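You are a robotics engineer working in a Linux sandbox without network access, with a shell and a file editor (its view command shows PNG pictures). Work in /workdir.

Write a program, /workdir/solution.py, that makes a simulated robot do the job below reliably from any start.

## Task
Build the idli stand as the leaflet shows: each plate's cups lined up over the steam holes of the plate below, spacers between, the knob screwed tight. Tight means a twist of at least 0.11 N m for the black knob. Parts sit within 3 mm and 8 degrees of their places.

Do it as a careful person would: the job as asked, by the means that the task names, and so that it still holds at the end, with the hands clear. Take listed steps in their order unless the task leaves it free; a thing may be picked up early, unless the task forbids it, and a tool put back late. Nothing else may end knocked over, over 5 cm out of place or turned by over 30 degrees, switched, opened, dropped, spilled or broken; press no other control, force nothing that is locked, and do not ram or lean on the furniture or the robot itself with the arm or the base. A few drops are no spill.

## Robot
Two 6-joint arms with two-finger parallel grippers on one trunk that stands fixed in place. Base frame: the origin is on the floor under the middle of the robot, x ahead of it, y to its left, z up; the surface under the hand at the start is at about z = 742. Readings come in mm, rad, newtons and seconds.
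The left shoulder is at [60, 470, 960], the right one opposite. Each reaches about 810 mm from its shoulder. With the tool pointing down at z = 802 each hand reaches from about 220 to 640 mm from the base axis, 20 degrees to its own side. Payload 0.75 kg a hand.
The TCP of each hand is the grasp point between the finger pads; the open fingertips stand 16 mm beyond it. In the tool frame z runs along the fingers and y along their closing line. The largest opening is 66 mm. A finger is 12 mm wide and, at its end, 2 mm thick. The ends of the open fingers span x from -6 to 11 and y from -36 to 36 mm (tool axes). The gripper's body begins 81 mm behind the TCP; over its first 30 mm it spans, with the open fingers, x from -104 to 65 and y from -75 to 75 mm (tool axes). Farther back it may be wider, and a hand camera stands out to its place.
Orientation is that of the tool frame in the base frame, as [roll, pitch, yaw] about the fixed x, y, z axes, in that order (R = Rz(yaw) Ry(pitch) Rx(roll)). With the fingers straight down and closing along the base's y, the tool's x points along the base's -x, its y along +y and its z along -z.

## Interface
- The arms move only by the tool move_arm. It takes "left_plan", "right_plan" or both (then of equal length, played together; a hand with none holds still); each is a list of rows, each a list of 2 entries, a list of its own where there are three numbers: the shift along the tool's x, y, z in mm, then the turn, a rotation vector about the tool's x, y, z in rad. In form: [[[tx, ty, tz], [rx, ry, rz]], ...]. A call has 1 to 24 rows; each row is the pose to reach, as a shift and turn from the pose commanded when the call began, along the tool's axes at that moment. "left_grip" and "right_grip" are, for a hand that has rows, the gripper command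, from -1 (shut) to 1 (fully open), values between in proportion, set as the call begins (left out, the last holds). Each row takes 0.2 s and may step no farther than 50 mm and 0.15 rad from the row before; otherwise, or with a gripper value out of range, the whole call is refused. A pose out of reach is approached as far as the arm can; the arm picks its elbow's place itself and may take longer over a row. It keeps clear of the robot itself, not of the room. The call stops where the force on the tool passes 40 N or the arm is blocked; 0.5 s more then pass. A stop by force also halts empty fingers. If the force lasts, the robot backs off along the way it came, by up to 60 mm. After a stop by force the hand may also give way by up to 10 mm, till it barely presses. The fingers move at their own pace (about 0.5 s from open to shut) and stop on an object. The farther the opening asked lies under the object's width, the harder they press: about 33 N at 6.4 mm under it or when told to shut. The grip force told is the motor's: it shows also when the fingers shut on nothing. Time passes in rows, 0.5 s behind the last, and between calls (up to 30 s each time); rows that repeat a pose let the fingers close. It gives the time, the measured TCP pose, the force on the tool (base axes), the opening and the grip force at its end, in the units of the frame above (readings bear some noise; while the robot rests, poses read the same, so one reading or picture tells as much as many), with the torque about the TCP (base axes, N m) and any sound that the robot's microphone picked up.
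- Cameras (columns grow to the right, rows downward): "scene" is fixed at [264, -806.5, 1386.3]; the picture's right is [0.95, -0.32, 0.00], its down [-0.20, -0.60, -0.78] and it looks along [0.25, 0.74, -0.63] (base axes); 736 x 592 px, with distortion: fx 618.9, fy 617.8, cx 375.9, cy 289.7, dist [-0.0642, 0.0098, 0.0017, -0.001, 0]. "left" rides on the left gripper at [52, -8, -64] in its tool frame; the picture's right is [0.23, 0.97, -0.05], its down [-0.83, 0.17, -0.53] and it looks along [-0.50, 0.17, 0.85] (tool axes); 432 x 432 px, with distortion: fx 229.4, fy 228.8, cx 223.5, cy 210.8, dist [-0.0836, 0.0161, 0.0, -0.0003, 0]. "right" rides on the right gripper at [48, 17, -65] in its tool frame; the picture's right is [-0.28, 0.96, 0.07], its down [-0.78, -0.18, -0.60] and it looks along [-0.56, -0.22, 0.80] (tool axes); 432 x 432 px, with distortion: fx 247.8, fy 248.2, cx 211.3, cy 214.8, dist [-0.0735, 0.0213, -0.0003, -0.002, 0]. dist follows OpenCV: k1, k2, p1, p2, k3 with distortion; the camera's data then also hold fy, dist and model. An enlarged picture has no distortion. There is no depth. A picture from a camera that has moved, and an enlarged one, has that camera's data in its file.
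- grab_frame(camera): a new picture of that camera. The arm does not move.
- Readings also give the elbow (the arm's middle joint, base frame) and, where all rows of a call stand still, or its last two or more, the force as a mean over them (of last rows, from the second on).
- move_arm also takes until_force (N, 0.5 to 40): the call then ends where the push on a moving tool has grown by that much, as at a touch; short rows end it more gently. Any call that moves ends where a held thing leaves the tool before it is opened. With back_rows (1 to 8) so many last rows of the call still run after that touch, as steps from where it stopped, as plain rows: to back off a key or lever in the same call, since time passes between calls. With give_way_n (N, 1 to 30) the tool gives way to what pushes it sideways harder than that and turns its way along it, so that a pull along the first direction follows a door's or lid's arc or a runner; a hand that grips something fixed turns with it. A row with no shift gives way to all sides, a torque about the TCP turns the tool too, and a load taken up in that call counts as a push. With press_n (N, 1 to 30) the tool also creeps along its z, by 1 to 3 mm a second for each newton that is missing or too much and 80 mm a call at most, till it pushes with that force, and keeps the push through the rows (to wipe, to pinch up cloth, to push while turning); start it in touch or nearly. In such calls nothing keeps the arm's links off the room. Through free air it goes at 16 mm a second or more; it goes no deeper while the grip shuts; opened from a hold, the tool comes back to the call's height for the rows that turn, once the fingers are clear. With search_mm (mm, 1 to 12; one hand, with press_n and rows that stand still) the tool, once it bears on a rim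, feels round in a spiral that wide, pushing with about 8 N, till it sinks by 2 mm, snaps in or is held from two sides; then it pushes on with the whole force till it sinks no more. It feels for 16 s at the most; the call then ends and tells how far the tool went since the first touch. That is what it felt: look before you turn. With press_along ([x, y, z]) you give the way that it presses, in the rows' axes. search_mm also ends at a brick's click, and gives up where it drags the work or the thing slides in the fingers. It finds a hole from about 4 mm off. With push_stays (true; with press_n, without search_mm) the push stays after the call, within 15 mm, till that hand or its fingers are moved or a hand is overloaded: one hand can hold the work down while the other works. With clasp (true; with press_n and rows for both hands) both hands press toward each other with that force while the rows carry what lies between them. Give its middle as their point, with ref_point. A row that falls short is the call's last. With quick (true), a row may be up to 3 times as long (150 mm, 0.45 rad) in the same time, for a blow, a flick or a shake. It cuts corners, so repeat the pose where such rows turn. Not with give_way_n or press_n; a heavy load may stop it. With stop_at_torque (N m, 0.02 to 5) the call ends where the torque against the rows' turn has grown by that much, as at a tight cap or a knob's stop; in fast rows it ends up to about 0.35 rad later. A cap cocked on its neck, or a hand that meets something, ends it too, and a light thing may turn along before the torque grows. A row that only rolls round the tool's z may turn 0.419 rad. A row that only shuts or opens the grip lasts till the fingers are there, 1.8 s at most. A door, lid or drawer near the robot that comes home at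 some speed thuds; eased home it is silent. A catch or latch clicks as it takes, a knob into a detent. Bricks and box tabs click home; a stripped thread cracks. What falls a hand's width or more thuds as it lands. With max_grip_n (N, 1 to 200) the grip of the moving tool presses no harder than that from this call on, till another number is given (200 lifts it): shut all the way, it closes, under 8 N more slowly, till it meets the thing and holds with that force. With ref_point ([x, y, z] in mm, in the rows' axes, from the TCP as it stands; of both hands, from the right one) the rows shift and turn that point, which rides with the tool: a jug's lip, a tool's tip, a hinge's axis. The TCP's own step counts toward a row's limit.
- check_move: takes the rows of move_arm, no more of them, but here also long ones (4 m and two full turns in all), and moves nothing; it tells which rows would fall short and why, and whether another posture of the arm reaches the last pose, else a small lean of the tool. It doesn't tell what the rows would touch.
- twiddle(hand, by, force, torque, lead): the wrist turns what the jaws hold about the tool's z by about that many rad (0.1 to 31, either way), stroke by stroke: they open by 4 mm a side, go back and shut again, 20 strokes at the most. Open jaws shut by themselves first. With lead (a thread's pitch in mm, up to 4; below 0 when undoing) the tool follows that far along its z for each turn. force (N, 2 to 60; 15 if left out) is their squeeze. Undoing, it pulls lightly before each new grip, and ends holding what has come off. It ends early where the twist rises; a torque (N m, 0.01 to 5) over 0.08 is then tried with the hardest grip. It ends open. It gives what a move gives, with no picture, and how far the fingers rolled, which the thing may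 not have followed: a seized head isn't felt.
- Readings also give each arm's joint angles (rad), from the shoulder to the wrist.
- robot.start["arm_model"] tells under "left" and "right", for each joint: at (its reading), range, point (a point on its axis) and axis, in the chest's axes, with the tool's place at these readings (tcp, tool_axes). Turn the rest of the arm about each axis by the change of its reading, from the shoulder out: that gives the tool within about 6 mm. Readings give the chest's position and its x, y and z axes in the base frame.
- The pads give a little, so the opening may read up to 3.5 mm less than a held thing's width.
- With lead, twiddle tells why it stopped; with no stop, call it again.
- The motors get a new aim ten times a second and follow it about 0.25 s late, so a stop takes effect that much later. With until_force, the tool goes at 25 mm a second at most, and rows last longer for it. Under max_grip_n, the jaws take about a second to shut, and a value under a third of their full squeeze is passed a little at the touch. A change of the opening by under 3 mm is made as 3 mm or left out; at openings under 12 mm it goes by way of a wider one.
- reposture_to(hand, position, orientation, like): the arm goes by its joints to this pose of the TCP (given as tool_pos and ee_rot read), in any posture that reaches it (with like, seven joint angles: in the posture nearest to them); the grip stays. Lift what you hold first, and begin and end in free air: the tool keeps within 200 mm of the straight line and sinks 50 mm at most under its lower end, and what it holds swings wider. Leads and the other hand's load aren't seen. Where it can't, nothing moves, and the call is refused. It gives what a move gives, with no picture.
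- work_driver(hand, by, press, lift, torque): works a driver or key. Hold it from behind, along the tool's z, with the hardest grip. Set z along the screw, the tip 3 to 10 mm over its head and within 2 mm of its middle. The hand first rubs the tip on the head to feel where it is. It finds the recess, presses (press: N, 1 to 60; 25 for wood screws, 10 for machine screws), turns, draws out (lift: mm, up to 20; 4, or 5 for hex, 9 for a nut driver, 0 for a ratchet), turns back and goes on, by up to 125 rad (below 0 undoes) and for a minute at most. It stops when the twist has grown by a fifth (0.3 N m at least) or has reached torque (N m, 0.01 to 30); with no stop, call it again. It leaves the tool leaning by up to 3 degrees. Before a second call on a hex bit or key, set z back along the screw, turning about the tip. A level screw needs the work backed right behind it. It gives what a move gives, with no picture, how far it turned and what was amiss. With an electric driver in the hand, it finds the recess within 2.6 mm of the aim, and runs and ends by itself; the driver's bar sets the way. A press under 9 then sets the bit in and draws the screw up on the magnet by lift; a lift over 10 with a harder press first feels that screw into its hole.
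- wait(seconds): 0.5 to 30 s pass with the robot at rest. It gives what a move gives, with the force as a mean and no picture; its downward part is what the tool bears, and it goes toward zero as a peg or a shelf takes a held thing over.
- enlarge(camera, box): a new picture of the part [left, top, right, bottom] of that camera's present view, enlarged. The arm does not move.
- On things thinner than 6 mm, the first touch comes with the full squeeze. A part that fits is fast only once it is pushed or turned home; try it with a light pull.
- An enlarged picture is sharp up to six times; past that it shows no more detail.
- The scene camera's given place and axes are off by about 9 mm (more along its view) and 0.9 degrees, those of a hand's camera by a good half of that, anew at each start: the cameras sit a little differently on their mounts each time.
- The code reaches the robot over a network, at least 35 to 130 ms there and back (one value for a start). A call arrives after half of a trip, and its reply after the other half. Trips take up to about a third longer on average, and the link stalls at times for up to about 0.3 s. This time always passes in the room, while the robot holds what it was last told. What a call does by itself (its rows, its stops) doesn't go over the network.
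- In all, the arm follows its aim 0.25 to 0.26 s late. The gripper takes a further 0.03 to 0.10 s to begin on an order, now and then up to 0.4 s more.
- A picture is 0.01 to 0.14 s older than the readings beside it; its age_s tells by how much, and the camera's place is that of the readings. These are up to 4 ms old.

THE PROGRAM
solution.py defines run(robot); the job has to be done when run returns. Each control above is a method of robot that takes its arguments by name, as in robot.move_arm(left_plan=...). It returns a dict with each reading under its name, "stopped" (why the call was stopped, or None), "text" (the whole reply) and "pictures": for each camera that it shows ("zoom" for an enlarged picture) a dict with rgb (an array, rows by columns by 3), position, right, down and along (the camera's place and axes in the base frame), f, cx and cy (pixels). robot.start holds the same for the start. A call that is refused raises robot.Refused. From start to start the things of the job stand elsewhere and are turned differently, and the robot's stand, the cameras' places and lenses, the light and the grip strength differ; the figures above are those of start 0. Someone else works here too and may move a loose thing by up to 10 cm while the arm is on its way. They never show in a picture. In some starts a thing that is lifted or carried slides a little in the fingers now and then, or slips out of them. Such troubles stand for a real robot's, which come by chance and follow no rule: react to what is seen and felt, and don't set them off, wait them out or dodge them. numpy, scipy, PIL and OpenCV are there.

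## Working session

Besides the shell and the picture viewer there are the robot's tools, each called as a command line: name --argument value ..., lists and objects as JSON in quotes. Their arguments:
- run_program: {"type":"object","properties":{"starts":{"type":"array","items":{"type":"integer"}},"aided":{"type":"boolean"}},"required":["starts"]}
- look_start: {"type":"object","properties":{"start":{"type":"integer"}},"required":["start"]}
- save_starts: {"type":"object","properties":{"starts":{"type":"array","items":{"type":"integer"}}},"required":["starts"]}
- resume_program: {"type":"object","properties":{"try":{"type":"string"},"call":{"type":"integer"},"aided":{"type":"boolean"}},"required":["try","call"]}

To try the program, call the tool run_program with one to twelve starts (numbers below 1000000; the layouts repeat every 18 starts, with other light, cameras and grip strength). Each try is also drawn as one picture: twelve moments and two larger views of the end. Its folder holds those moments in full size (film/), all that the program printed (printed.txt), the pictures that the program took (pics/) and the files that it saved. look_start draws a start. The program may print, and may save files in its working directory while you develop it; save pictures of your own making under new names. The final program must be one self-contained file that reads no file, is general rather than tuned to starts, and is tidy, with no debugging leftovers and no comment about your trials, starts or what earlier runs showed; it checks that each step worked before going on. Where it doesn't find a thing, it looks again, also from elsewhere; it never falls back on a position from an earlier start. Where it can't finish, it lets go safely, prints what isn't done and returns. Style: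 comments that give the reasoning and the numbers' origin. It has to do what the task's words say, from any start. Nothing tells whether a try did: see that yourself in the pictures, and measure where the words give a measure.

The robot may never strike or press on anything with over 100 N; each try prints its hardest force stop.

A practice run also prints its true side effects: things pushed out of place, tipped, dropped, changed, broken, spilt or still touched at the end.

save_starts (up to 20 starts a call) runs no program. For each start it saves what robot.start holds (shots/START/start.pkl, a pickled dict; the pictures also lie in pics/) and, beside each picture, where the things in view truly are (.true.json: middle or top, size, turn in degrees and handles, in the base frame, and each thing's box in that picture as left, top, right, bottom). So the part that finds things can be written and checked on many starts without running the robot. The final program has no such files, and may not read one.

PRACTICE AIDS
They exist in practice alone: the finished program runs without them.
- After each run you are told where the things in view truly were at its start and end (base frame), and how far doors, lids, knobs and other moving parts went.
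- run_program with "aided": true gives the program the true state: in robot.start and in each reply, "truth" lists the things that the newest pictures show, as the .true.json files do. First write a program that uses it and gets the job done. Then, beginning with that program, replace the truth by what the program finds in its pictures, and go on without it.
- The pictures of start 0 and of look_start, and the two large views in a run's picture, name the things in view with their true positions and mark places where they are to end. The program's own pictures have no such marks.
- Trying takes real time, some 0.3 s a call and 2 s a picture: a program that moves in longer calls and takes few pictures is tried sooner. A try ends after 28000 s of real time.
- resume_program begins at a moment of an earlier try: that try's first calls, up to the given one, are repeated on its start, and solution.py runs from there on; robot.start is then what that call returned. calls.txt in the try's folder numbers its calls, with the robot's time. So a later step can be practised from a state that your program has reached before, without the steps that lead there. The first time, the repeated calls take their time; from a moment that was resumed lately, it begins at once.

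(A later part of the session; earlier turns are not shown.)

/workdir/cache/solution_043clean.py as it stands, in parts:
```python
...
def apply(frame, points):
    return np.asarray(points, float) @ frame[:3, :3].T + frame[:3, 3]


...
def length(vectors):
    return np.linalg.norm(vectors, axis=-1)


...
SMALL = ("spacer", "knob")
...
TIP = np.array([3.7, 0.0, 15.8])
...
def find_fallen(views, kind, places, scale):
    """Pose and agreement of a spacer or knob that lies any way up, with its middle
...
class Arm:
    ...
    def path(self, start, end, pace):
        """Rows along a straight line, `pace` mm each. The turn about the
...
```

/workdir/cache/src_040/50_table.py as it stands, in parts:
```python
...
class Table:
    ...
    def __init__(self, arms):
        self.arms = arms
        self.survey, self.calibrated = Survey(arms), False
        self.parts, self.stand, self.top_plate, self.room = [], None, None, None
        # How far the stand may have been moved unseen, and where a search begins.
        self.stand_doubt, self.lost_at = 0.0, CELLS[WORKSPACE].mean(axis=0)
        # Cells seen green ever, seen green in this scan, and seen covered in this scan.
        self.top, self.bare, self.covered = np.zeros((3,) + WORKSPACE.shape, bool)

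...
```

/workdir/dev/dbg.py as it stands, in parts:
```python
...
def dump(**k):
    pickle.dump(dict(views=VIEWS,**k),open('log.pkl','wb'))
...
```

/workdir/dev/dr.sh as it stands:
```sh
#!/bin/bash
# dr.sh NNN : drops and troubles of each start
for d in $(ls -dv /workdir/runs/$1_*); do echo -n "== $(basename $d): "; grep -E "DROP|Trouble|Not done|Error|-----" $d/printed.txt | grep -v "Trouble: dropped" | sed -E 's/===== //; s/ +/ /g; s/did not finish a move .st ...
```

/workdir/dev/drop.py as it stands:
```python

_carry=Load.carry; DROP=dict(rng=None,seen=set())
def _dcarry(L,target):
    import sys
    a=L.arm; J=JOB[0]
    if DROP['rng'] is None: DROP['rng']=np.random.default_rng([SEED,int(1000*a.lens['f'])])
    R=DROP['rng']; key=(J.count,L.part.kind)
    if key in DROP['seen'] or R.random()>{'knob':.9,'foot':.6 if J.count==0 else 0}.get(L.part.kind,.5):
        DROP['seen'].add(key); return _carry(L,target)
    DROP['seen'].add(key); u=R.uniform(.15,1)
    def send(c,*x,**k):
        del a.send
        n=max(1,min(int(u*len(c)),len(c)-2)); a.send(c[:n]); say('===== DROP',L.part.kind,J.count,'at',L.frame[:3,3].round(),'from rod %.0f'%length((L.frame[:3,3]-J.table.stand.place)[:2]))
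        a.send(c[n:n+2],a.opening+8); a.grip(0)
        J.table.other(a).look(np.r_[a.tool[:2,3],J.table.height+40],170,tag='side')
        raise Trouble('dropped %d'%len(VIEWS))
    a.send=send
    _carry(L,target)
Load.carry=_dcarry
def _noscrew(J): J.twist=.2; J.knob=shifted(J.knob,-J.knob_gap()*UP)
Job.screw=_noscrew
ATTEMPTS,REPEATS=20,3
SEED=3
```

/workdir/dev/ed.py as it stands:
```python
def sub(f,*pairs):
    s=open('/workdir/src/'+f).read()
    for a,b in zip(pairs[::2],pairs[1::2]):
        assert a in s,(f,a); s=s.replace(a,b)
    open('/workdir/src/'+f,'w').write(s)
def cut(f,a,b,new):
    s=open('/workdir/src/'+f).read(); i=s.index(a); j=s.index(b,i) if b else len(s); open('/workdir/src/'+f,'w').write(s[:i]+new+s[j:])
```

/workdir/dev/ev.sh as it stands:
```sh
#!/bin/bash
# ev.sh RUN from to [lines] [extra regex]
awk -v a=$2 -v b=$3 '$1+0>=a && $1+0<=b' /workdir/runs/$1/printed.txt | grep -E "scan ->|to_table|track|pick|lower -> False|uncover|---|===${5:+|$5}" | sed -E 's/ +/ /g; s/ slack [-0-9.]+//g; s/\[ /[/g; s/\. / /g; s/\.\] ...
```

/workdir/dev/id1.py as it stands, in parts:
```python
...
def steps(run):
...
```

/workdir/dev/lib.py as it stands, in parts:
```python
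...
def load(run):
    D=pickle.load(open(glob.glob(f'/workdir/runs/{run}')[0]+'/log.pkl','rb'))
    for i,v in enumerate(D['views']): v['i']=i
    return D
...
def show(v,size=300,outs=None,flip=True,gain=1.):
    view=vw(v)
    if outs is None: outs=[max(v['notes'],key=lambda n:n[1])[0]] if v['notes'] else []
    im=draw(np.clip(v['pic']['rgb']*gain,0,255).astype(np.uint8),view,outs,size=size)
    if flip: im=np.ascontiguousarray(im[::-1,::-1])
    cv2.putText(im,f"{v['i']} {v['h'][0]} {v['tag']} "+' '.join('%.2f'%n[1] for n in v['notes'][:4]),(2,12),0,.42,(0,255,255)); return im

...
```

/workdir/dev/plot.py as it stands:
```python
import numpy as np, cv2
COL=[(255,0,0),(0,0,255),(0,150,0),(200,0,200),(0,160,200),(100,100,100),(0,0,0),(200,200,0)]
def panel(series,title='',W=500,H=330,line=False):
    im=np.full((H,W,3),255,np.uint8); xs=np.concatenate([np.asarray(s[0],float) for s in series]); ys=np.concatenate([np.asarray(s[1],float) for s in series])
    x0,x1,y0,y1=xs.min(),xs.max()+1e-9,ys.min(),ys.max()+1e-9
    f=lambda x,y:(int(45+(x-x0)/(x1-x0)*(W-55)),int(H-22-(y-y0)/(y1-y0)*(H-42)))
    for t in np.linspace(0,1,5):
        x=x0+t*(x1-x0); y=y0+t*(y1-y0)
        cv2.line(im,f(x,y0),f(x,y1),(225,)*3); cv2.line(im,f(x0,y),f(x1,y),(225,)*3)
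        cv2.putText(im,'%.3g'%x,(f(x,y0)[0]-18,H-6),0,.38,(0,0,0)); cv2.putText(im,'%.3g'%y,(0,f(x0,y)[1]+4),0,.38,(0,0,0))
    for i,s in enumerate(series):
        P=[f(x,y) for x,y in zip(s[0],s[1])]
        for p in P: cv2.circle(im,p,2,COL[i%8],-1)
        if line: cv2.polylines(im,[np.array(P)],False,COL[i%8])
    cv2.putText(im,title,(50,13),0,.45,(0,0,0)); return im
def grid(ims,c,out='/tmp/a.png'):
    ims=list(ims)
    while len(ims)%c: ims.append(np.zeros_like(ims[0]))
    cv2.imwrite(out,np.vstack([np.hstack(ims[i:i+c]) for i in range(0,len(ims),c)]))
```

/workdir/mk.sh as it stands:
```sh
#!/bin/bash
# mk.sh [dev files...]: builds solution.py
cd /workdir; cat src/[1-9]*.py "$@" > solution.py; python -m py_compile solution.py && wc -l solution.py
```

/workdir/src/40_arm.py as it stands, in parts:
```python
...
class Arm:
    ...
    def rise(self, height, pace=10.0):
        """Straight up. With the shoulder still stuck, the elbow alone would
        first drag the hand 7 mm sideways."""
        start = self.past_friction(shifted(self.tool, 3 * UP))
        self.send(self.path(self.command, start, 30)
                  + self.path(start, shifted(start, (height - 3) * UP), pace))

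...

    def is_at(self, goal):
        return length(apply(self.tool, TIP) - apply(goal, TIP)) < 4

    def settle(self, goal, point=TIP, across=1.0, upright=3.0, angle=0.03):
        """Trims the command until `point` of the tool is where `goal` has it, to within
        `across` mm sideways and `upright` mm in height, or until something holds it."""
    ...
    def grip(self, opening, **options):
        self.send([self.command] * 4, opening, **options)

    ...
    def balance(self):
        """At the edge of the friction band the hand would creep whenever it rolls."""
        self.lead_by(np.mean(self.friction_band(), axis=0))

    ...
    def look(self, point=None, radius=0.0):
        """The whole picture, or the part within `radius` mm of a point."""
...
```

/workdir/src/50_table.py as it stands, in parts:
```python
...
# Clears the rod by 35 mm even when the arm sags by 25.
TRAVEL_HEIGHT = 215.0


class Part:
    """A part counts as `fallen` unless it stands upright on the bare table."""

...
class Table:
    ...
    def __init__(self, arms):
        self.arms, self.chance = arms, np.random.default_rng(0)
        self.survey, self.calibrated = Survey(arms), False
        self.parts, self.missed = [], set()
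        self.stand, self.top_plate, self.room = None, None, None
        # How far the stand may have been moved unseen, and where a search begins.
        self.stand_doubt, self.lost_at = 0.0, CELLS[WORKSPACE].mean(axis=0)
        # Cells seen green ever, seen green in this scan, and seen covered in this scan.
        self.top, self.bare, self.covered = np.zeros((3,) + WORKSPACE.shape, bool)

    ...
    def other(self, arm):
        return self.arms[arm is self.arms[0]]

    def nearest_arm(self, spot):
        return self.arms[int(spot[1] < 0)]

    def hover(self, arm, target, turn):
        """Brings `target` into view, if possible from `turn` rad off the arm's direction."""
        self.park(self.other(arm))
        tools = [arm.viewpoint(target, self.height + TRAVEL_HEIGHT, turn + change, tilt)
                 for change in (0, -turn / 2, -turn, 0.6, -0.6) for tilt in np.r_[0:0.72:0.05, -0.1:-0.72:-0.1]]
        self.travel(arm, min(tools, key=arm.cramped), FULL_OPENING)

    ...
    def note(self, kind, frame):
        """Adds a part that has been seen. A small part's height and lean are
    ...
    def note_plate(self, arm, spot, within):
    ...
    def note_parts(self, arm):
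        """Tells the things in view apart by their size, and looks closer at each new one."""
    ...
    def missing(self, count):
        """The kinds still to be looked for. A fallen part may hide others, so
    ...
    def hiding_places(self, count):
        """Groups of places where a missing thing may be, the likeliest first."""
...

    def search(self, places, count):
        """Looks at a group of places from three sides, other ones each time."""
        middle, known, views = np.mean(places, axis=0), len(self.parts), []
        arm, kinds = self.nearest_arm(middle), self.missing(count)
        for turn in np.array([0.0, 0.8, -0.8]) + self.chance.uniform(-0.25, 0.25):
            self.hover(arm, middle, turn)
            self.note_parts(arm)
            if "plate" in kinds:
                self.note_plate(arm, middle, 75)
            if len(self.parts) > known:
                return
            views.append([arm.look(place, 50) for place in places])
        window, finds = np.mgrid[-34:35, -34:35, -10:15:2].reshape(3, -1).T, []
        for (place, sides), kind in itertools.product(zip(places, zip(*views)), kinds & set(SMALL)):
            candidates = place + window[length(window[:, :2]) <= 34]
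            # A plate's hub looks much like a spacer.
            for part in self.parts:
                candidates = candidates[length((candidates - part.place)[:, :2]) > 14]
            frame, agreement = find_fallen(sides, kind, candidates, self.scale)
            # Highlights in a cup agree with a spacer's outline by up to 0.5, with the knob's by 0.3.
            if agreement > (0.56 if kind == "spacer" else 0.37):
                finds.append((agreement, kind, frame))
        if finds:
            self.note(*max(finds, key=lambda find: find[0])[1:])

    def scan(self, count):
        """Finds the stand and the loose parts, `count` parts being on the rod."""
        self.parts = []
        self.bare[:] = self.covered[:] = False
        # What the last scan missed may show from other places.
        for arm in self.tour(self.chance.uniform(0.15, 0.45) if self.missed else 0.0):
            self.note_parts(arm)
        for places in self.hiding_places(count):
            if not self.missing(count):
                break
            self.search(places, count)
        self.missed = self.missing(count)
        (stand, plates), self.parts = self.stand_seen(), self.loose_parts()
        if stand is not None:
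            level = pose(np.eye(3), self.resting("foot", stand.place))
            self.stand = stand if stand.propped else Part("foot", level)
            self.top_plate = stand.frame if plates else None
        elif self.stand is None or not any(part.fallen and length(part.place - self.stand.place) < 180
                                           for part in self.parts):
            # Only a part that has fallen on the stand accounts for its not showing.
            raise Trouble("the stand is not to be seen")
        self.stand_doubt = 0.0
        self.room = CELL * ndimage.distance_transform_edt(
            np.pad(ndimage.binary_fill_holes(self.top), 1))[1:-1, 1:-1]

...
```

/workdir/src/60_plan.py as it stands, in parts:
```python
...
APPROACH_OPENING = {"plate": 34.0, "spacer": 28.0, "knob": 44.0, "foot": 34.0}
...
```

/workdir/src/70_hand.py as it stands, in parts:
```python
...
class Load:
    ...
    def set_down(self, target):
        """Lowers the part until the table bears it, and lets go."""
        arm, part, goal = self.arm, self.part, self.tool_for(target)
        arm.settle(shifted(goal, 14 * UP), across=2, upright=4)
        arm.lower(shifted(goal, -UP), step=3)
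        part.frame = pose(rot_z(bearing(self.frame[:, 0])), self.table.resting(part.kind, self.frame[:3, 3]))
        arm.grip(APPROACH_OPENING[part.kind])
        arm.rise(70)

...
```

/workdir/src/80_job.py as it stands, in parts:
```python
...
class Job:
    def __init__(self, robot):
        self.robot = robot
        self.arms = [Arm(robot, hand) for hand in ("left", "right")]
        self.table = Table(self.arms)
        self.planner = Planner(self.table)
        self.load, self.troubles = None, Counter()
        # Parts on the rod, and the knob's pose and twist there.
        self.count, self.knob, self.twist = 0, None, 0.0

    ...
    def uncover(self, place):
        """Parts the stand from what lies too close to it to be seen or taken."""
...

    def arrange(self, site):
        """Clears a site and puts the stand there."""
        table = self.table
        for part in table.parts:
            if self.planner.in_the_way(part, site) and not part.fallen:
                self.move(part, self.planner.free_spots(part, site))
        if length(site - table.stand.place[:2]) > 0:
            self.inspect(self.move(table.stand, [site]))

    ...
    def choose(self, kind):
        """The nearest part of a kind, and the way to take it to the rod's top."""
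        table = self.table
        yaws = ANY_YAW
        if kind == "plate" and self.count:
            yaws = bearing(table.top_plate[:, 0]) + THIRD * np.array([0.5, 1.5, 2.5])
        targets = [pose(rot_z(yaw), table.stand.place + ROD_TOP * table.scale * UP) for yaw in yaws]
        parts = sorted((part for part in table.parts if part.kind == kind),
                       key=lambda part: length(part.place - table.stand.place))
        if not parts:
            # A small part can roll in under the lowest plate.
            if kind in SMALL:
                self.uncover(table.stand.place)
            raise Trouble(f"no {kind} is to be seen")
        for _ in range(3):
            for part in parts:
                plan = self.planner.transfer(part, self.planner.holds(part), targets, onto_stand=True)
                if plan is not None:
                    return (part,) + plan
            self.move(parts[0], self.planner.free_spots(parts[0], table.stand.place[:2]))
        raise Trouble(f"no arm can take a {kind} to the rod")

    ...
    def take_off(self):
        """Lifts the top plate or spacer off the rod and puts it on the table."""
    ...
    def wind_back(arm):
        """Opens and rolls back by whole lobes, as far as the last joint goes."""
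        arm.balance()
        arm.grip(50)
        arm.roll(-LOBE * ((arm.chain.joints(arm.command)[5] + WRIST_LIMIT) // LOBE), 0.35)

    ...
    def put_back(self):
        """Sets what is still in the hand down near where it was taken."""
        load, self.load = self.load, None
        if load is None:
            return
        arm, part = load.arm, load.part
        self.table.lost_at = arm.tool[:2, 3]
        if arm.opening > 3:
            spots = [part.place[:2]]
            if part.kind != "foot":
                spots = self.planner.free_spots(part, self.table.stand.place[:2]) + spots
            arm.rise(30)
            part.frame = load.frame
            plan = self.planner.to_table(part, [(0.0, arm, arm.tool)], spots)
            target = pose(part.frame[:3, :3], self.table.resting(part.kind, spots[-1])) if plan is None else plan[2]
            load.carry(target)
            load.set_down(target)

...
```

```bash
cd /workdir && for k in knob spacer; do grep -h "find_fallen -> $k" runs/04[123]_*/printed.txt | awk '{printf "%.2f\n", int($6*25)/25}' | sort | uniq -c | awk '{printf "%s:%s ",$2,$1}'; echo; done; cd dev; cat > e_.py <<'E'
from ed import *
sub('40_arm.py','''    def is_at(self, goal):
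        return length(apply(self.tool, TIP) - apply(goal, TIP)) < 4
''','''    def is_at(self, goal):
        """Whether the fingertips have come down to within 4 mm of a pose, or past it."""
        gap = apply(self.tool, TIP) - apply(goal, TIP)
        return length(np.r_[gap[:2], max(gap[2], 0)]) < 4
''')
sub('70_hand.py','''        arm.grip(APPROACH_OPENING[part.kind])
        arm.rise(70)''','''        arm.balance()
        arm.grip(APPROACH_OPENING[part.kind])
        arm.rise(70)''')
sub('40_arm.py','''"""At the edge of the friction band the hand would creep whenever it rolls."""''',
'''"""Neither pushes nor lifts. At the edge of the friction band the hand would creep as it rolls."""''')
sub('80_job.py','''        if arm.opening > 3:
            spots''','''        if 3 < arm.opening < APPROACH_OPENING[part.kind] - 3:
            spots''',
'''            # A small part can roll in under the lowest plate.
            if kind in SMALL:
                self.uncover(table.stand.place)
''','''            if kind in SMALL:
                self.dig()
''',
'''    def arrange(self, site):
''','''    def dig(self):
        """A lost small part may have rolled in under the lowest plate or, less
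        likely, bounced in between two: the one is laid bare first, then the other."""
        self.digs += 1
        if self.digs % 2:
            self.uncover(self.table.stand.place)
        else:
            for _ in range(self.count - 1):
                self.take_off()

    def arrange(self, site):
''',
'''        self.load, self.troubles = None, Counter()
''','''        self.load, self.troubles, self.digs = None, Counter(), 0
''')
cut('50_table.py','    def search(self','    def scan(self','''    def search(self, places, count):
        """Looks at a group of places from three sides, other ones each time. Notes
        what shows clearly, and returns mere hints as (clearness, kind, pose)."""
        middle, known, views = np.mean(places, axis=0), len(self.parts), []
        arm, kinds = self.nearest_arm(middle), self.missing(count)
        for turn in np.array([0.0, 0.8, -0.8]) + self.chance.uniform(-0.25, 0.25):
            self.hover(arm, middle, turn)
            self.note_parts(arm)
            if "plate" in kinds:
                self.note_plate(arm, middle, 75)
            if len(self.parts) > known:
                return []
            views.append([arm.look(place, 50) for place in places])
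        window, hints = np.mgrid[-34:35, -34:35, -10:15:2].reshape(3, -1).T, []
        for (place, sides), kind in itertools.product(zip(places, zip(*views)), kinds & set(SMALL)):
            candidates = place + window[length(window[:, :2]) <= 34]
            # A plate's hub looks much like a spacer.
            for part in self.parts:
                candidates = candidates[length((candidates - part.place)[:, :2]) > 14]
            frame, agreement = find_fallen(sides, kind, candidates, self.scale)
            if agreement > 0.8 * CLEAR[kind]:
                hints.append((agreement / CLEAR[kind], kind, frame))
        hints.sort(key=lambda hint: hint[0])
        # A single place lies on the table, which has no highlights.
        if hints and (hints[-1][0] > 1 or len(places) == 1):
            self.note(*hints.pop()[1:])
        return hints

    def seek(self, count):
        """Searches for what is missing. If that only turns up hints, the fingers
        get to try the best one that is new."""
        hints = []
        for places in self.hiding_places(count):
            if not self.missing(count):
                break
            hints += self.search(places, count)
        self.missed = self.missing(count)
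        for _, kind, frame in sorted(hints, key=lambda hint: -hint[0]):
            if kind in self.missed and all(length(frame[:3, 3] - place) > 20 for place in self.tried):
                self.tried.append(frame[:3, 3])
                self.note(kind, frame)
                break

''')
cut('50_table.py','''        for places in self.hiding_places(count):
            if not self.missing(count):
                break
            self.search(places, count)''','        (stand, plates), self.parts =','''        self.seek(count)
''')
sub('50_table.py','''        self.parts, self.missed = [], set()
        self.stand, self.top_plate, self.room = None, None, None
''','''        self.parts, self.stand, self.top_plate, self.room = [], None, None, None
        # The kinds that the last scan missed, and the places of hints that were followed.
        self.missed, self.tried = set(), []
''','''TRAVEL_HEIGHT = 215.0
''','''TRAVEL_HEIGHT = 215.0
# A fallen part is clearly seen from this agreement on. Highlights in a cup
# agree with a spacer's outline by up to 0.5, with the knob's by 0.3.
CLEAR = {"spacer": 0.56, "knob": 0.37}
''')
E
python e_.py; cd ..; ./mk.sh; python dev/lint.py | grep -v shadows; sed -n '/def scan/,/def room_at/p' src/50_table.py; cat dev/rs.py
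```

```text
0.04:2 0.08:34 0.12:54 0.16:34 0.20:35 0.24:4 0.28:2 0.32:2 0.36:1 0.40:5 0.44:4 0.48:2 0.52:1 0.56:6 0.60:9 0.64:10 0.68:14 0.72:10 0.76:6 0.80:1 0.84:1 
0.08:2 0.12:20 0.16:70 0.20:119 0.24:161 0.28:148 0.32:103 0.36:66 0.40:24 0.44:11 0.48:6 0.52:3 0.56:2 0.60:4 0.64:4 0.68:5 0.72:6 0.76:2 0.80:2 0.84:1 
2125 solution.py
unused global run
unused def run
undefined attempt {'trouble'}
    def scan(self, count):
        """Finds the stand and the loose parts, `count` parts being on the rod."""
        self.parts = []
        self.bare[:] = self.covered[:] = False
        # What the last scan missed may show from other places.
        for arm in self.tour(self.chance.uniform(0.15, 0.45) if self.missed else 0.0):
            self.note_parts(arm)
        self.seek(count)
        (stand, plates), self.parts = self.stand_seen(), self.loose_parts()
        if stand is not None:
            level = pose(np.eye(3), self.resting("foot", stand.place))
            self.stand = stand if stand.propped else Part("foot", level)
            self.top_plate = stand.frame if plates else None
        elif self.stand is None or not any(part.fallen and length(part.place - self.stand.place) < 180
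                                           for part in self.parts):
            # Only a part that has fallen on the stand accounts for its not showing.
            raise Trouble("the stand is not to be seen")
        self.stand_doubt = 0.0
        self.room = CELL * ndimage.distance_transform_edt(
            np.pad(ndimage.binary_fill_holes(self.top), 1))[1:-1, 1:-1]

    def room_at(self, spots):
# rs.py RUN CALL : prepares /workdir/cache/resume.pkl and builds solution.py for resume_program
import sys,pickle,re,os,numpy as np
run,call=sys.argv[1],int(sys.argv[2]); d='/workdir/runs/'+run
t=float([l.split()[1] for l in open(d+'/calls.txt') if l.split()[0]==str(call)][0])
D=pickle.load(open(d+'/log.pkl','rb')); D.pop('views')
S=D.get('resumed') or dict(count=0,place=None,yaw=0,lost=None)
for l in open(d+'/printed.txt'):
    m=re.match(r'(\d+)s .*inspect -> \w+ count (\d) \[([^\]]*)\](?:.*yaw (\S+))?',l)
    if m and int(m[1])<=t: S.update(count=int(m[2]),place=np.array(m[3].split(),float),yaw=np.radians(float(m[4] or 0)))
    m=re.search(r'scan -> foot\[([^\]]*)\]',l)
    if m and S['place'] is None: S['place']=np.array(m[1].split(),float)
for l in open(d+'/steps.txt'):
    if 'left the tool' in l and float(l.split()[0])<=t: S['lost']=np.array(re.search(r'tip \[([^\]]*)\]',l)[1].split(),float)[:2]
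D['resumed']=S; print(S); pickle.dump(D,open('/workdir/cache/resume.pkl','wb'))
os.system('/workdir/mk.sh dev/dbg.py dev/dbg2.py dev/resume.py '+' '.join(sys.argv[3:]))
```

```bash
cd /workdir && cp solution.py cache/solution_044clean.py && sed -i 's/^ATTEMPTS,REPEATS=20,3/ATTEMPTS,REPEATS=20,4/' dev/drop.py && ./mk.sh dev/dbg.py dev/dbg2.py dev/drop.py
```

```text
2278 solution.py
```

run_program --starts '[18,24,26,27,28,29]' --aided true

```text
start 18: the program ran to its end; ended at 2611 s after 2292 calls; force stops 0; side effects: none; picture: runs/044_start18/film.png
truly, at the start (base frame, mm): idli stand foot middle [493.0, -49.0, 808.0], turned -9.0 degrees; idli plate middle [507.0, 101.0, 752.0], turned -77.0 degrees; steel spacer middle [344.0, 114.0, 750.0], turned 44.0 degrees; idli plate middle [509.0, -240.0, 752.0], turned -27.0 degrees; steel spacer middle [372.0, 131.0, 750.0], turned 6.0 degrees; idli plate middle [439.0, 274.0, 752.0], turned -4.0 degrees; steel spacer middle [266.0, -149.0, 750.0], turned -101.0 degrees; idli plate middle [328.0, -366.0, 752.0], turned -75.0 degrees; black knob middle [295.0, -5.0, 755.0], turned -92.0 degrees
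truly, at the end (base frame, mm): idli stand foot middle [327.0, -5.0, 808.0], turned 14.0 degrees; idli plate middle [327.0, -6.0, 766.0], turned -90.0 degrees; steel spacer middle [326.0, -5.0, 839.0], turned 8.0 degrees; idli plate middle [327.0, -5.0, 794.0], turned -31.0 degrees; steel spacer middle [327.0, -5.0, 783.0], turned -4.0 degrees; idli plate middle [327.0, -4.0, 849.0], turned -30.0 degrees; steel spacer middle [327.0, -5.0, 811.0], turned -97.0 degrees; idli plate middle [327.0, -6.0, 822.0], turned -91.0 degrees; black knob middle [327.0, -5.0, 878.0], turned 128.0 degrees

start 24: the program ran to its end; ended at 2071 s after 1936 calls; force stops 0; side effects: none; picture: runs/044_start24/film.png
truly, at the start (base frame, mm): idli stand foot middle [364.0, -107.0, 801.0], turned -88.0 degrees; idli plate middle [504.0, 86.0, 747.0], turned -100.0 degrees; steel spacer middle [279.0, 26.0, 745.0], turned -68.0 degrees; idli plate middle [456.0, -269.0, 747.0], turned -46.0 degrees; steel spacer middle [389.0, 52.0, 745.0], turned -138.0 degrees; idli plate middle [307.0, 197.0, 747.0], turned 23.0 degrees; steel spacer middle [243.0, -158.0, 745.0], turned 83.0 degrees; idli plate middle [331.0, -397.0, 747.0], turned -78.0 degrees; black knob middle [241.0, -86.0, 750.0], turned -45.0 degrees; leaflet middle [739.0, -57.0, 866.0], turned -74.0 degrees
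truly, at the end (base frame, mm): idli stand foot middle [480.0, -135.0, 801.0], turned -94.0 degrees; idli plate middle [480.0, -136.0, 760.0], turned -125.0 degrees; steel spacer middle [480.0, -135.0, 777.0], turned -82.0 degrees; idli plate middle [480.0, -135.0, 787.0], turned -65.0 degrees; steel spacer middle [479.0, -135.0, 831.0], turned 48.0 degrees; idli plate middle [480.0, -135.0, 814.0], turned 116.0 degrees; idli plate middle [479.0, -135.0, 841.0], turned -64.0 degrees; black knob middle [289.0, -158.0, 750.0], turned 127.0 degrees

start 26: the program ran to its end; ended at 1886 s after 1615 calls; force stops 0; side effects: none; picture: runs/044_start26/film.png
truly, at the start (base frame, mm): idli stand foot middle [559.0, -51.0, 798.0], turned 7.0 degrees; idli plate middle [521.0, 142.0, 741.0], turned -94.0 degrees; steel spacer middle [283.0, -3.0, 739.0], turned -127.0 degrees; idli plate middle [493.0, -258.0, 741.0], turned -49.0 degrees; steel spacer middle [424.0, -28.0, 739.0], turned 132.0 degrees; idli plate middle [332.0, 218.0, 741.0], turned 11.0 degrees; steel spacer middle [340.0, -238.0, 739.0], turned 60.0 degrees; idli plate middle [338.0, -385.0, 741.0], turned -76.0 degrees; black knob middle [272.0, -46.0, 744.0], turned 79.0 degrees; leaflet middle [778.0, -65.0, 862.0], turned -94.0 degrees
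truly, at the end (base frame, mm): idli stand foot middle [380.0, 64.0, 798.0], turned 30.0 degrees; idli plate middle [380.0, 64.0, 783.0], turned -50.0 degrees; steel spacer middle [381.0, 64.0, 773.0], turned -102.0 degrees; idli plate middle [380.0, 64.0, 812.0], turned 10.0 degrees; steel spacer middle [381.0, 64.0, 802.0], turned 86.0 degrees; idli plate middle [381.0, 64.0, 755.0], turned 10.0 degrees; steel spacer middle [380.0, 64.0, 830.0], turned 129.0 degrees; idli plate middle [381.0, 64.0, 841.0], turned 70.0 degrees; black knob middle [380.0, 64.0, 870.0], turned 127.0 degrees

start 27: the program ran to its end; ended at 2441 s after 2242 calls; force stops 0; side effects: none; picture: runs/044_start27/film.png
truly, at the start (base frame, mm): idli stand foot middle [481.0, -43.0, 803.0], turned -109.0 degrees; idli plate middle [548.0, 136.0, 745.0], turned -69.0 degrees; steel spacer middle [315.0, 46.0, 743.0], turned -135.0 degrees; idli plate middle [542.0, -238.0, 745.0], turned -54.0 degrees; steel spacer middle [337.0, -93.0, 743.0], turned -156.0 degrees; idli plate middle [379.0, 219.0, 745.0], turned 6.0 degrees; steel spacer middle [320.0, -175.0, 743.0], turned -70.0 degrees; idli plate middle [399.0, -334.0, 745.0], turned -79.0 degrees; black knob middle [394.0, -127.0, 748.0], turned 140.0 degrees
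truly, at the end (base frame, mm): idli stand foot middle [316.0, 14.0, 803.0], turned -94.0 degrees; idli plate middle [316.0, 14.0, 788.0], turned -73.0 degrees; steel spacer middle [316.0, 13.0, 835.0], turned 142.0 degrees; idli plate middle [316.0, 14.0, 817.0], turned -13.0 degrees; steel spacer middle [315.0, 13.0, 777.0], turned -144.0 degrees; idli plate middle [315.0, 13.0, 759.0], turned -13.0 degrees; steel spacer middle [315.0, 13.0, 806.0], turned 172.0 degrees; idli plate middle [316.0, 14.0, 845.0], turned -73.0 degrees; black knob middle [316.0, 14.0, 874.0], turned -51.0 degrees

start 28: the program ran to its end; ended at 1418 s after 1507 calls; force stops 0; side effects: none; picture: runs/044_start28/film.png
truly, at the start (base frame, mm): idli stand foot middle [386.0, 83.0, 806.0], turned -99.0 degrees; idli plate middle [479.0, 274.0, 749.0], turned -96.0 degrees; steel spacer middle [241.0, 88.0, 746.0], turned -127.0 degrees; idli plate middle [465.0, -76.0, 749.0], turned -76.0 degrees; steel spacer middle [301.0, 24.0, 746.0], turned 126.0 degrees; idli plate middle [281.0, 374.0, 749.0], turned -7.0 degrees; steel spacer middle [313.0, -97.0, 746.0], turned 96.0 degrees; idli plate middle [327.0, -202.0, 749.0], turned -55.0 degrees; black knob middle [240.0, -1.0, 752.0], turned -64.0 degrees
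truly, at the end (base frame, mm): idli stand foot middle [382.0, 85.0, 806.0], turned -99.0 degrees; idli plate middle [382.0, 85.0, 791.0], turned -115.0 degrees; steel spacer middle [382.0, 84.0, 838.0], turned -164.0 degrees; idli plate middle [382.0, 85.0, 763.0], turned -60.0 degrees; steel spacer middle [381.0, 84.0, 781.0], turned 136.0 degrees; idli plate middle [382.0, 85.0, 848.0], turned 5.0 degrees; steel spacer middle [381.0, 85.0, 809.0], turned 102.0 degrees; idli plate middle [381.0, 85.0, 820.0], turned -55.0 degrees; black knob middle [382.0, 85.0, 878.0], turned 67.0 degrees

start 29: the program ran to its end; ended at 2728 s after 2570 calls; force stops 1, the hardest at 40 N; side effects: none; picture: runs/044_start29/film.png
truly, at the start (base frame, mm): idli stand foot middle [425.0, -16.0, 796.0], turned -101.0 degrees; idli plate middle [465.0, 159.0, 740.0], turned -90.0 degrees; steel spacer middle [339.0, 145.0, 738.0], turned -43.0 degrees; idli plate middle [544.0, -228.0, 740.0], turned -27.0 degrees; steel spacer middle [227.0, -69.0, 738.0], turned -94.0 degrees; idli plate middle [307.0, 257.0, 740.0], turned 28.0 degrees; steel spacer middle [374.0, -178.0, 738.0], turned -68.0 degrees; idli plate middle [378.0, -345.0, 740.0], turned -50.0 degrees; black knob middle [318.0, -79.0, 743.0], turned 58.0 degrees; leaflet middle [767.0, -55.0, 857.0], turned -95.0 degrees
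truly, at the end (base frame, mm): idli stand foot middle [327.0, -7.0, 796.0], turned -99.0 degrees; idli plate middle [327.0, -8.0, 754.0], turned -120.0 degrees; steel spacer middle [341.0, 142.0, 738.0], turned -52.0 degrees; idli plate middle [544.0, -228.0, 740.0], turned -27.0 degrees; steel spacer middle [328.0, -8.0, 772.0], turned -13.0 degrees; idli plate middle [329.0, 201.0, 743.0], turned 112.0 degrees; steel spacer middle [374.0, -178.0, 738.0], turned -68.0 degrees; idli plate middle [378.0, -345.0, 740.0], turned -50.0 degrees; black knob middle [292.0, -207.0, 743.0], turned -22.0 degrees
```

```bash
cd /workdir; dev/dr.sh 044; grep turn_errors runs/044_start28/printed.txt | cut -c1-100
```

```text
== 044_start18: 78s/v38 knob0 r199; 197s/v78 foot0 r23; 349s/v129 plate0 r103; 554s/v189 spacer1 r53; 916s/v317 spacer3 r61; 1271s/v444 spacer5 r14; 1574s/v571 plate6 r82; 
    1662s/v625 Trouble: the right arm  7 (right hand): the held thing left the tool
    1734s/v657 Trouble: the plate does not sit in the hand as it should.
    1735s/v657 Trouble: the right arm  1 (right hand): the held thing left the tool
    1816s/v692 Trouble: the plate does not sit in the hand as it should.
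    2111s/v758 Trouble: the left arm  5 (left hand): the held thing left the tool
    2332s/v839 knob7 r37; 
== 044_start24: 180s/v64 spacer1 r62; 514s/v208 plate2 r142; 594s/v249 knob2 r191; 782s/v314 spacer3 r54; 1179s/v477 spacer5 r74; 
    1297s/v529 Trouble: no arm can move the spacer from where it is.
    1590s/v654 Trouble: the knob does not sit in the hand as it should.
    1593s/v654 knob7 r190; 
    1698s/v715 Trouble: the knob does not sit in the hand as it should.
    1804s/v769 Trouble: a knob is not seen where it was.
    1892s/v829 Trouble: a knob is not seen where it was.
    1985s/v882 Trouble: a knob is not seen where it was.
    2064s/v928 Trouble: a knob is not seen where it was.
    2064s/v928 Not done: still to go on the rod: knob; the knob is not tight.
== 044_start26: 168s/v53 plate0 r121; 359s/v107 spacer1 r49; 660s/v208 plate2 r68; 
    878s/v294 Trouble: a spacer is not seen where it was.
    1033s/v349 plate4 r252; 1194s/v404 spacer5 r191; 1408s/v471 knob7 r139; 
== 044_start27: 82s/v49 spacer0 r400; 
    213s/v116 Trouble: the left arm  5 (left hand): the held thing left the tool
    345s/v171 plate0 r156; 
    526s/v238 Trouble: the right arm  4 (right hand): the held thing left the tool
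    805s/v373 plate2 r131; 1160s/v506 spacer5 r243; 1420s/v635 plate6 r216; 1542s/v687 knob6 r284; 1976s/v863 knob7 r25; 
== 044_start28: 193s/v77 spacer1 r124; 377s/v162 plate2 r164; 625s/v259 plate4 r205; 939s/v353 spacer5 r153; 1107s/v414 plate6 r200; 1265s/v481 knob7 r146; 
== 044_start29: 73s/v38 knob0 r208; 
    207s/v88 Trouble: the right arm  1 (right hand): the force on the tool passed its limit at 40 N (th
    447s/v173 foot0 r92; 728s/v243 plate2 r83; 
    1195s/v423 Trouble: a part does not stay upright.
    1653s/v597 Trouble: a part does not stay upright.
    1798s/v653 Trouble: the left arm  1 (left hand): the held thing left the tool
    2261s/v823 Trouble: a part does not stay upright.
    2721s/v992 Trouble: a part does not stay upright.
    2721s/v992 Not done: still to go on the rod: plate, spacer, plate, spacer, plate, knob; the knob is n
526s v238   turn_errors -> right 0.69/0.2
588s v251   turn_errors -> right 0.69/0.2
715s v312   turn_errors -> right 0.67/0.2
780s v326   turn_errors -> left 0.57/5.2 0.87/5.3
784s v327   turn_errors -> right 0.69/5.1 0.65/5.4
894s v345   turn_errors -> right 0.67/1.5 0.66/5.7
1010s v393   turn_errors -> right 0.70/1.2 0.61/5.4
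1076s v406   turn_errors -> right 0.68/1.1 0.65/5.2
1176s v459   turn_errors -> right 0.70/1.3 0.70/5.3
1229s v473   turn_errors -> right 0.67/0.5 0.63/1.6 0.67/5.5
1348s v532   turn_errors -> right 0.67/0.4 0.67/1.5 0.66/5.4
1411s v545   turn_errors -> right 0.65/0.4 0.64/1.5 0.68/5.5
```

```bash
cd /workdir && dev/ev.sh 044_start24 1560 1900 26 "note knob"; echo; dev/ev.sh 044_start29 728 1000 16 "note plate .* lean [0-3]\.(0[6-9]|[1-9])"; awk '$1>=198 && $1<=210' runs/044_start29/steps.txt | cut -c1-150;  dev/ev.sh 044_start29 73 215 10
```

```text
1564s v646 add = knob
1575s v652 pick right knob[299 -191 737] tilt 0.00 turn -0.04
1579s v653 track -> knob w 44.0 [0.45]
1590s v654 track -> knob w 28.1 [0.28 0.24 0.27 0.27 0.30] None
1590s v654 -----
1592s v654 to_table -> holds 1 best 0.00 spots 6 right tilt 0.01 turn -0.03 -> [300 -190 737] lean 0.00 tilt 0.00 turn -0.07
1593s v654 = DROP knob 7 at [296 -193 777] from rod 190
1596s v655 -----
1667s v704 note knob [282.7 -159.8 737.5] lean 0.00
1667s v704 scan -> foot[478 -140 737] k
1671s v707 add = knob
1682s v713 pick right knob[283 -160 737] tilt 0.00 turn 0.02
1687s v714 track -> knob w 43.6 [0.48]
1698s v715 track -> knob w 28.9 [0.33 0.29 0.34 0.25 0.28] None
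1698s v715 -----
1699s v715 to_table -> holds 1 best 0.00 spots 6 right tilt 0.01 turn 0.01 -> [290 -160 737] lean 0.00 tilt 0.00 turn 0.11
1784s v758 note knob [291.2 -157 737.5] lean 0.00
1784s v759 scan -> foot[478 -140 737] k
1788s v762 add = knob
1800s v768 pick right knob[291 -157 737] tilt 0.00 turn 0.19
1804s v769 track -> knob w 43.9 [0.43] None
1804s v769 -----
1873s v818 note knob [291.2 -156.9 737.5] lean 0.00
1873s v819 scan -> foot[478 -140 737] k
1878s v822 add = knob
1889s v828 pick right knob[291 -157 737] tilt 0.00 turn -0.59


728s v243 = DROP plate 2 at [321 74 906] from rod 83
730s v244 -----
751s v250 note plate [320.4 73.7 755.1] lean 0.11
787s v277 scan -> foot[328 -9 730] plate[320 74 755]! kpps
787s v277 move = plate[320 74 755]!
787s v277 to_table -> holds 96 best 1.04 spots 5 left tilt 0.31 turn -0.53 -> [320 190 741] lean 0.00 tilt 0.20 turn 0.04
787s v277 pick left plate[320 74 755]! tilt 0.31 turn -0.53
791s v278 track -> plate w 33.8 [0.85]
801s v279 track -> plate w 14.4 [0.90]
806s v280 track -> plate w 14.4 [0.87]
815s v280 lower -> False gap [1.81 -1 3.9 ] lag -5.7 tilt 0.21 turn -0.02 w 14.4
832s v286 note plate [319.4 186.2 746.8] lean 0.21
866s v306 scan -> foot[329 -9 730] plate[319 186 747]! kpps
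866s v306 move = plate[319 186 747]!
866s v306 to_table -> holds 295 best 0.00 spots 5 left tilt 0.11 turn -0.00 -> [320 190 741] lean 0.00 tilt 0.10 turn 0.04
866s v306 pick left plate[319 186 747]! tilt 0.11 turn -0.00

198.9 r trim<settle 2 tip [ 296.7 -226.   758.4] ax [ 0.4 -0.2] yaw -149.7 lead [ -6  -4 -10   5  -5  -5] F [-3.8, -3.3, 3.1] w 25.8  
199.7 r trim<settle 1 tip [ 298.4 -223.6  752.5] ax [0.6 0.5] yaw -149.9 lead [-4 -5 -8 -5 -2  1] F [-2.0, -1.6, 1.9] w 25.8  
200.5 r trim<lower 1 tip [ 298.6 -224.7  749.1] ax [0.6 0.2] yaw -149.8 lead [-5 -7 -7  0 -5 -2] F [-3.1, -3.7, 3.4] w 25.8  
201.2 r trim<lower 1 tip [ 298.9 -224.8  746. ] ax [0.6 0.2] yaw -149.8 lead [-3 -7 -6  0 -5  0] F [-2.9, -3.5, 2.1] w 25.8  
202.0 r trim<lower 1 tip [ 298.6 -224.6  743.9] ax [0.6 0.2] yaw -149.8 lead [-4 -5 -6  0 -7 -1] F [-3.2, -3.1, 3.2] w 25.8  
202.8 r trim<lower 1 tip [ 298.6 -224.5  740.7] ax [0.6 0.2] yaw -149.8 lead [-4 -5 -6  0 -7  0] F [-3.0, -2.5, 3.2] w 25.8  
203.5 r trim<lower 1 tip [ 298.6 -224.5  738.1] ax [0.6 0.2] yaw -149.8 lead [-4 -4 -5 -1 -8  0] F [-3.7, -3.0, 3.1] w 25.8  
204.3 r trim<lower 1 tip [ 298.7 -224.4  738. ] ax [0.6 0.2] yaw -149.8 lead [ -3   4  -5  -1 -17   0] F [-5.4, -5.0, 13.9] w 25.8  
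205.1 r trim<lower 1 tip [ 299.  -224.3  738. ] ax [0.7 0.3] yaw -149.5 lead [ -3  13  -5   1 -24   3] F [-7.1, -6.5, 24.6] w 25.8  
205.8 r trim<lower 1 tip [ 299.1 -224.3  737.2] ax [0.8 0.4] yaw -149.7 lead [ -2  20  -6  -2 -27   5] F [-8.4, -9.3, 32.1] w 25.8  
206.8 r trim<lower 1 tip [ 298.9 -224.4  737.3] ax [0.7 0.3] yaw -149.9 lead [0 0 0 0 0 0] F [-1.8, -2.3, 1.0] w 25.8 stopped in row 1 (right hand): t
208.2 r rise<put_back 4 tip [ 299.7 -223.6  769.1] ax [1.  0.6] yaw -149.7 lead [  1 -16  -4  -1   3   5] F [0.5, 1.2, -5.8] w 25.8  
73s v38 = DROP knob 0 at [298 -183 761] from rod 208
75s v39 -----
147s v85 scan -> foot[425 -18 730] knob[291 -206 742]! ppppsss
147s v85 move = knob[291 -206 742]!
147s v85 to_table -> holds 15 best 0.01 spots 5 right tilt 0.00 turn 0.37 -> [290 -210 744] lean 1.57 tilt 0.00 turn 1.28
147s v85 pick right knob[291 -206 742]! tilt 0.00 turn 0.37
182s v86 track -> knob w 44.1 [0.37] None
193s v87 track -> knob w 25.8 [0.65 0.65 0.64 0.64 0.64]
198s v88 track -> knob w 25.8 [0.67 0.67 0.68 0.67 0.67]
207s v88 -----
```

```bash
cd /workdir/dev && python - <<'E'
from lib import *
B=load('044_start24')['views']; C=load('044_start29')['views']
c=[v for v in C[244:330] if v['tag']=='track']
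L=[B[i] for i in (652,653,654,714,715,769,829,882)]+[C[244]]+c[:3]
grid([show(v,300) for v in L],4)
E
```

```text
(no output)
```

View /tmp/a.png

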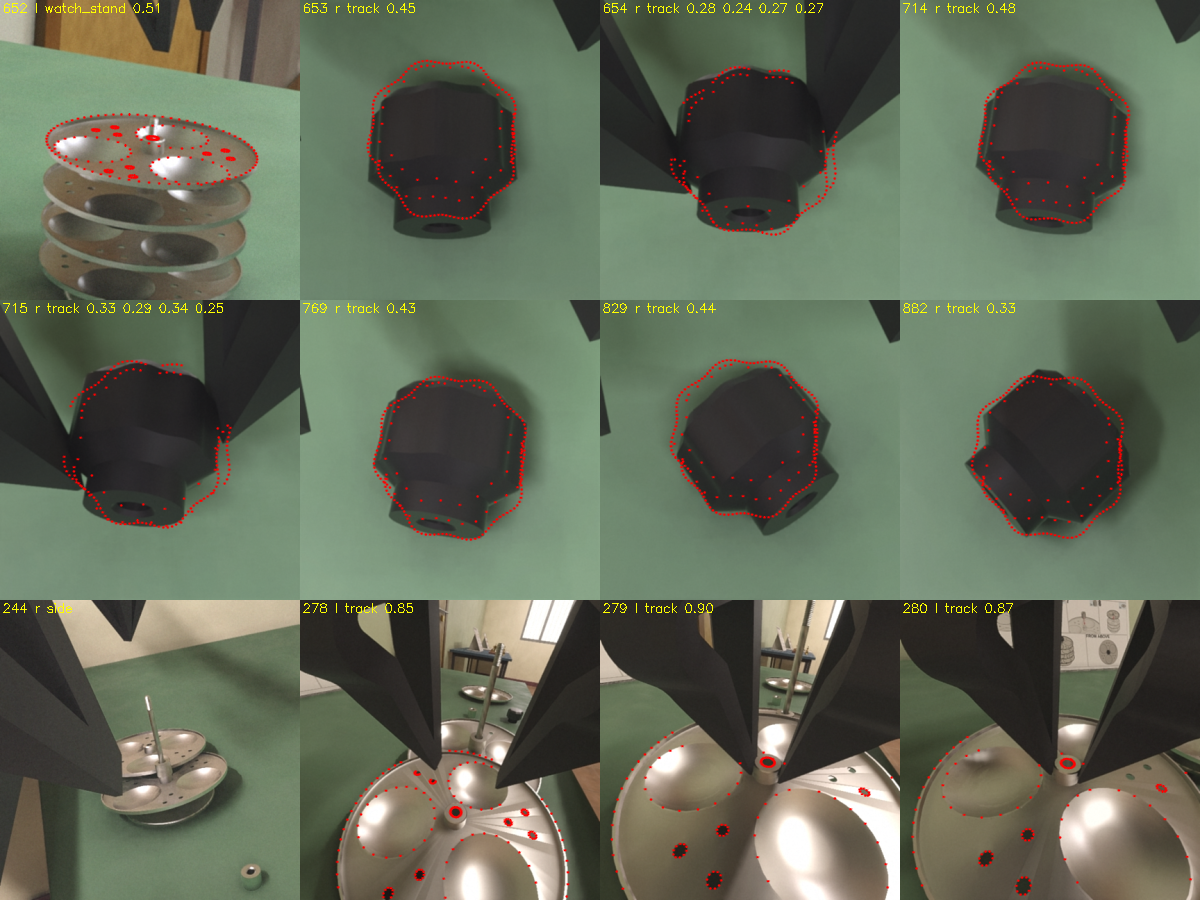

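```bash
cd /workdir/dev && cat > t12.py <<'E'
import glob,re,numpy as np,collections
R=[]
for f in sorted(glob.glob('/workdir/runs/03[89]_*/steps.txt')+glob.glob('/workdir/runs/04[1-4]_*/steps.txt')):
    for l in open(f):
        m=re.match(r'(\S+) (\w) (\S+) \d+ tip \[(.*?)\] ax \[(.*?)\].*lead \[(.*?)\] F \[(.*?)\]',l)
        if not m or not m[3].startswith(('trim','go<carry','go<travel')): continue
        tip=np.array(m[4].split(),float); ax=np.radians(np.array(m[5].split(),float)); lead=np.array(m[6].split(),float); F=np.array(m[7].split(','),float)
        sh=np.array([60,470 if m[2]=='l' else -470]); reach=np.linalg.norm(tip[:2]-186*ax-sh); lever=np.linalg.norm(tip[:2]-sh)
        ex=min(lead[1]+reach*.068,0)+max(lead[1]+9,0)
        R.append((lever,ex*230/lever,F[2],m[3].startswith('trim'),ex))
R=np.array(R)
for t in (1,0):
  for a in range(150,750,75):
    r=R[(R[:,0]>a)&(R[:,0]<a+75)&(R[:,2]<6)&(R[:,3]==t)]
    if len(r): print(t,a,len(r),np.percentile(r[:,1],[0,.1,50,99,99.9,100]).round(1),np.percentile(r[:,4],[0,.1,50,99,99.9,100]).round(0))
E
python t12.py; cat > t15.py <<'E'
from lib import *
from multiprocessing import Pool
import os
def job(r):
    try: D=load(r)
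    except Exception: return []
    out=[]
    for v in D['views']:
        if v['tag']=='examine' and v['notes']:
            k={36.:'knob',27.25:'spacer'}.get(v['radius'])
            n=max(v['notes'],key=lambda n:n[1])
            if k and n[1]>.45: out.append((k,n[1],r,v['i']))
    return out
if __name__=='__main__':
    R=sum(Pool(4).map(job,[os.path.basename(d) for d in sorted(glob.glob('/workdir/runs/039_*')+glob.glob('/workdir/runs/04[2-4]_*'))]),[])
    pickle.dump(R,open('/tmp/ex.pkl','wb'))
    for k in SMALL: print(k,sorted(Counter(int(x[1]*50)*2 for x in R if x[0]==k).items()))
E
python t15.py
```

```text
1 225 211 [ 0.   0.   5.  10.9 12.4 12.8] [ 0.  0.  6. 12. 14. 14.]
1 300 2223 [ 0.   0.   3.3  7.8 12.  13.3] [ 0.  0.  5. 12. 18. 20.]
1 375 1948 [0.  0.  2.4 6.1 7.2 8.3] [ 0.  0.  4. 10. 13. 14.]
1 450 4340 [-24.4  -6.    1.3   4.8   6.4   9.2] [-56. -14.   3.  10.  14.  21.]
1 525 5783 [-24.4  -6.6   0.4   4.1   5.6   8.7] [-56. -15.   1.  10.  13.  20.]
1 600 1626 [-5.6 -5.   0.4  3.4  4.2  4.6] [-16. -14.   1.   9.  12.  12.]
0 150 1044 [-21.8  -6.9   7.8  16.7  23.9  24.3] [-15.  -6.   7.  14.  18.  19.]
0 225 3031 [-8.8 -8.   4.  12.9 16.8 18.9] [-11. -10.   5.  15.  21.  24.]
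0 300 675 [-6.4 -5.6  3.1  9.6 10.9 11.9] [-9. -8.  5. 13. 16. 17.]
0 375 1571 [-29.4  -4.7   2.9   8.4  11.1  11.9] [-57.  -9.   5.  14.  18.  20.]
0 450 3664 [-16.6  -7.6   0.    7.4  10.1  11.9] [-38. -17.   0.  15.  21.  24.]
0 525 2250 [-13.9  -8.    0.4  12.8  16.3  18.7] [-33. -19.   1.  30.  38.  44.]
0 600 218 [-6.3 -6.   0.4  4.9  5.3  5.3] [-17. -16.   1.  13.  14.  14.]
spacer [(44, 4), (46, 2), (48, 4), (64, 1), (66, 7), (68, 9), (70, 11), (72, 11), (74, 23), (76, 17), (78, 17), (80, 29), (82, 57), (84, 55), (86, 56), (88, 77), (90, 48), (92, 67), (94, 41), (96, 20)]
knob [(44, 19), (46, 27), (48, 17), (50, 5), (52, 12), (54, 4), (56, 3), (58, 9), (60, 10), (62, 3), (64, 3), (66, 1), (68, 4), (70, 7), (72, 18), (74, 39), (76, 30), (78, 44), (80, 45), (82, 47), (84, 33), (86, 15), (88, 13), (90, 1)]
```

```bash
cd /workdir/dev && python - <<'E'
import pickle,glob,re,numpy as np,collections
R=pickle.load(open('/tmp/ex.pkl','rb'))
print([(r[2][:3]+r[2][9:],r[3],round(r[1],2)) for r in R if r[0]=='knob' and .55<r[1]<.705])
o=collections.defaultdict(list)
for f in sorted(glob.glob('/workdir/runs/03[89]_*/steps.txt')+glob.glob('/workdir/runs/04[1-4]_*/steps.txt')):
    for l in open(f):
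        m=re.match(r'(\S+) (\w) (\S+) \d+ tip .* F \[(.*?)\]',l)
        if m: o[m[3]].append(float(m[4].split(',')[2]))
for k in ('go<travel','go<carry','trim<settle','trim<lower'): print(k,len(o[k]),np.percentile(o[k],[50,90,99,99.9,100]))
E
python - <<'E'
from lib import *
R=[r for r in pickle.load(open('/tmp/ex.pkl','rb')) if r[0]=='knob' and .605<r[1]<.705]
R.sort(key=lambda r:r[1]); C={}
L=[]
for r in R[-18:]:
    if r[2] not in C: C[r[2]]=load(r[2])['views']
    im=show(C[r[2]][r[3]],180); cv2.putText(im,'%.2f'%r[1],(2,170),0,.6,(0,255,255)); L.append(im)
grid(L,6)
E
```

```text
[('03925', 105, np.float64(0.61)), ('04225', 38, np.float64(0.59)), ('04225', 234, np.float64(0.63)), ('04225', 371, np.float64(0.64)), ('04225', 442, np.float64(0.6)), ('04225', 493, np.float64(0.6)), ('04227', 1330, np.float64(0.66)), ('04227', 1690, np.float64(0.69)), ('04325', 41, np.float64(0.6)), ('04325', 119, np.float64(0.65)), ('04325', 177, np.float64(0.6)), ('04325', 261, np.float64(0.61)), ('04325', 346, np.float64(0.6)), ('04325', 423, np.float64(0.6)), ('04325', 617, np.float64(0.62)), ('04325', 980, np.float64(0.61)), ('04325', 1056, np.float64(0.61)), ('04424', 287, np.float64(0.6)), ('04424', 351, np.float64(0.57)), ('04424', 439, np.float64(0.57)), ('04424', 515, np.float64(0.6)), ('04424', 564, np.float64(0.58)), ('04424', 616, np.float64(0.6)), ('04424', 704, np.float64(0.6)), ('04424', 758, np.float64(0.59)), ('04424', 818, np.float64(0.6)), ('04424', 872, np.float64(0.59)), ('04424', 918, np.float64(0.55)), ('04426', 503, np.float64(0.69)), ('04426', 509, np.float64(0.65)), ('04426', 537, np.float64(0.7)), ('04426', 542, np.float64(0.69)), ('04426', 547, np.float64(0.66)), ('04427', 718, np.float64(0.63)), ('04427', 1031, np.float64(0.7)), ('04428', 529, np.float64(0.68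))]
go<travel 11958 [-2.1  2.7  4.   4.6  5.5]
go<carry 561 [-2.6  1.5  3.3  3.6  3.6]
trim<settle 3807 [ 2.6     3.9    16.6    25.9596 39.2   ]
trim<lower 13391 [ 3.   4.4 16.9 26.1 32.3]
```

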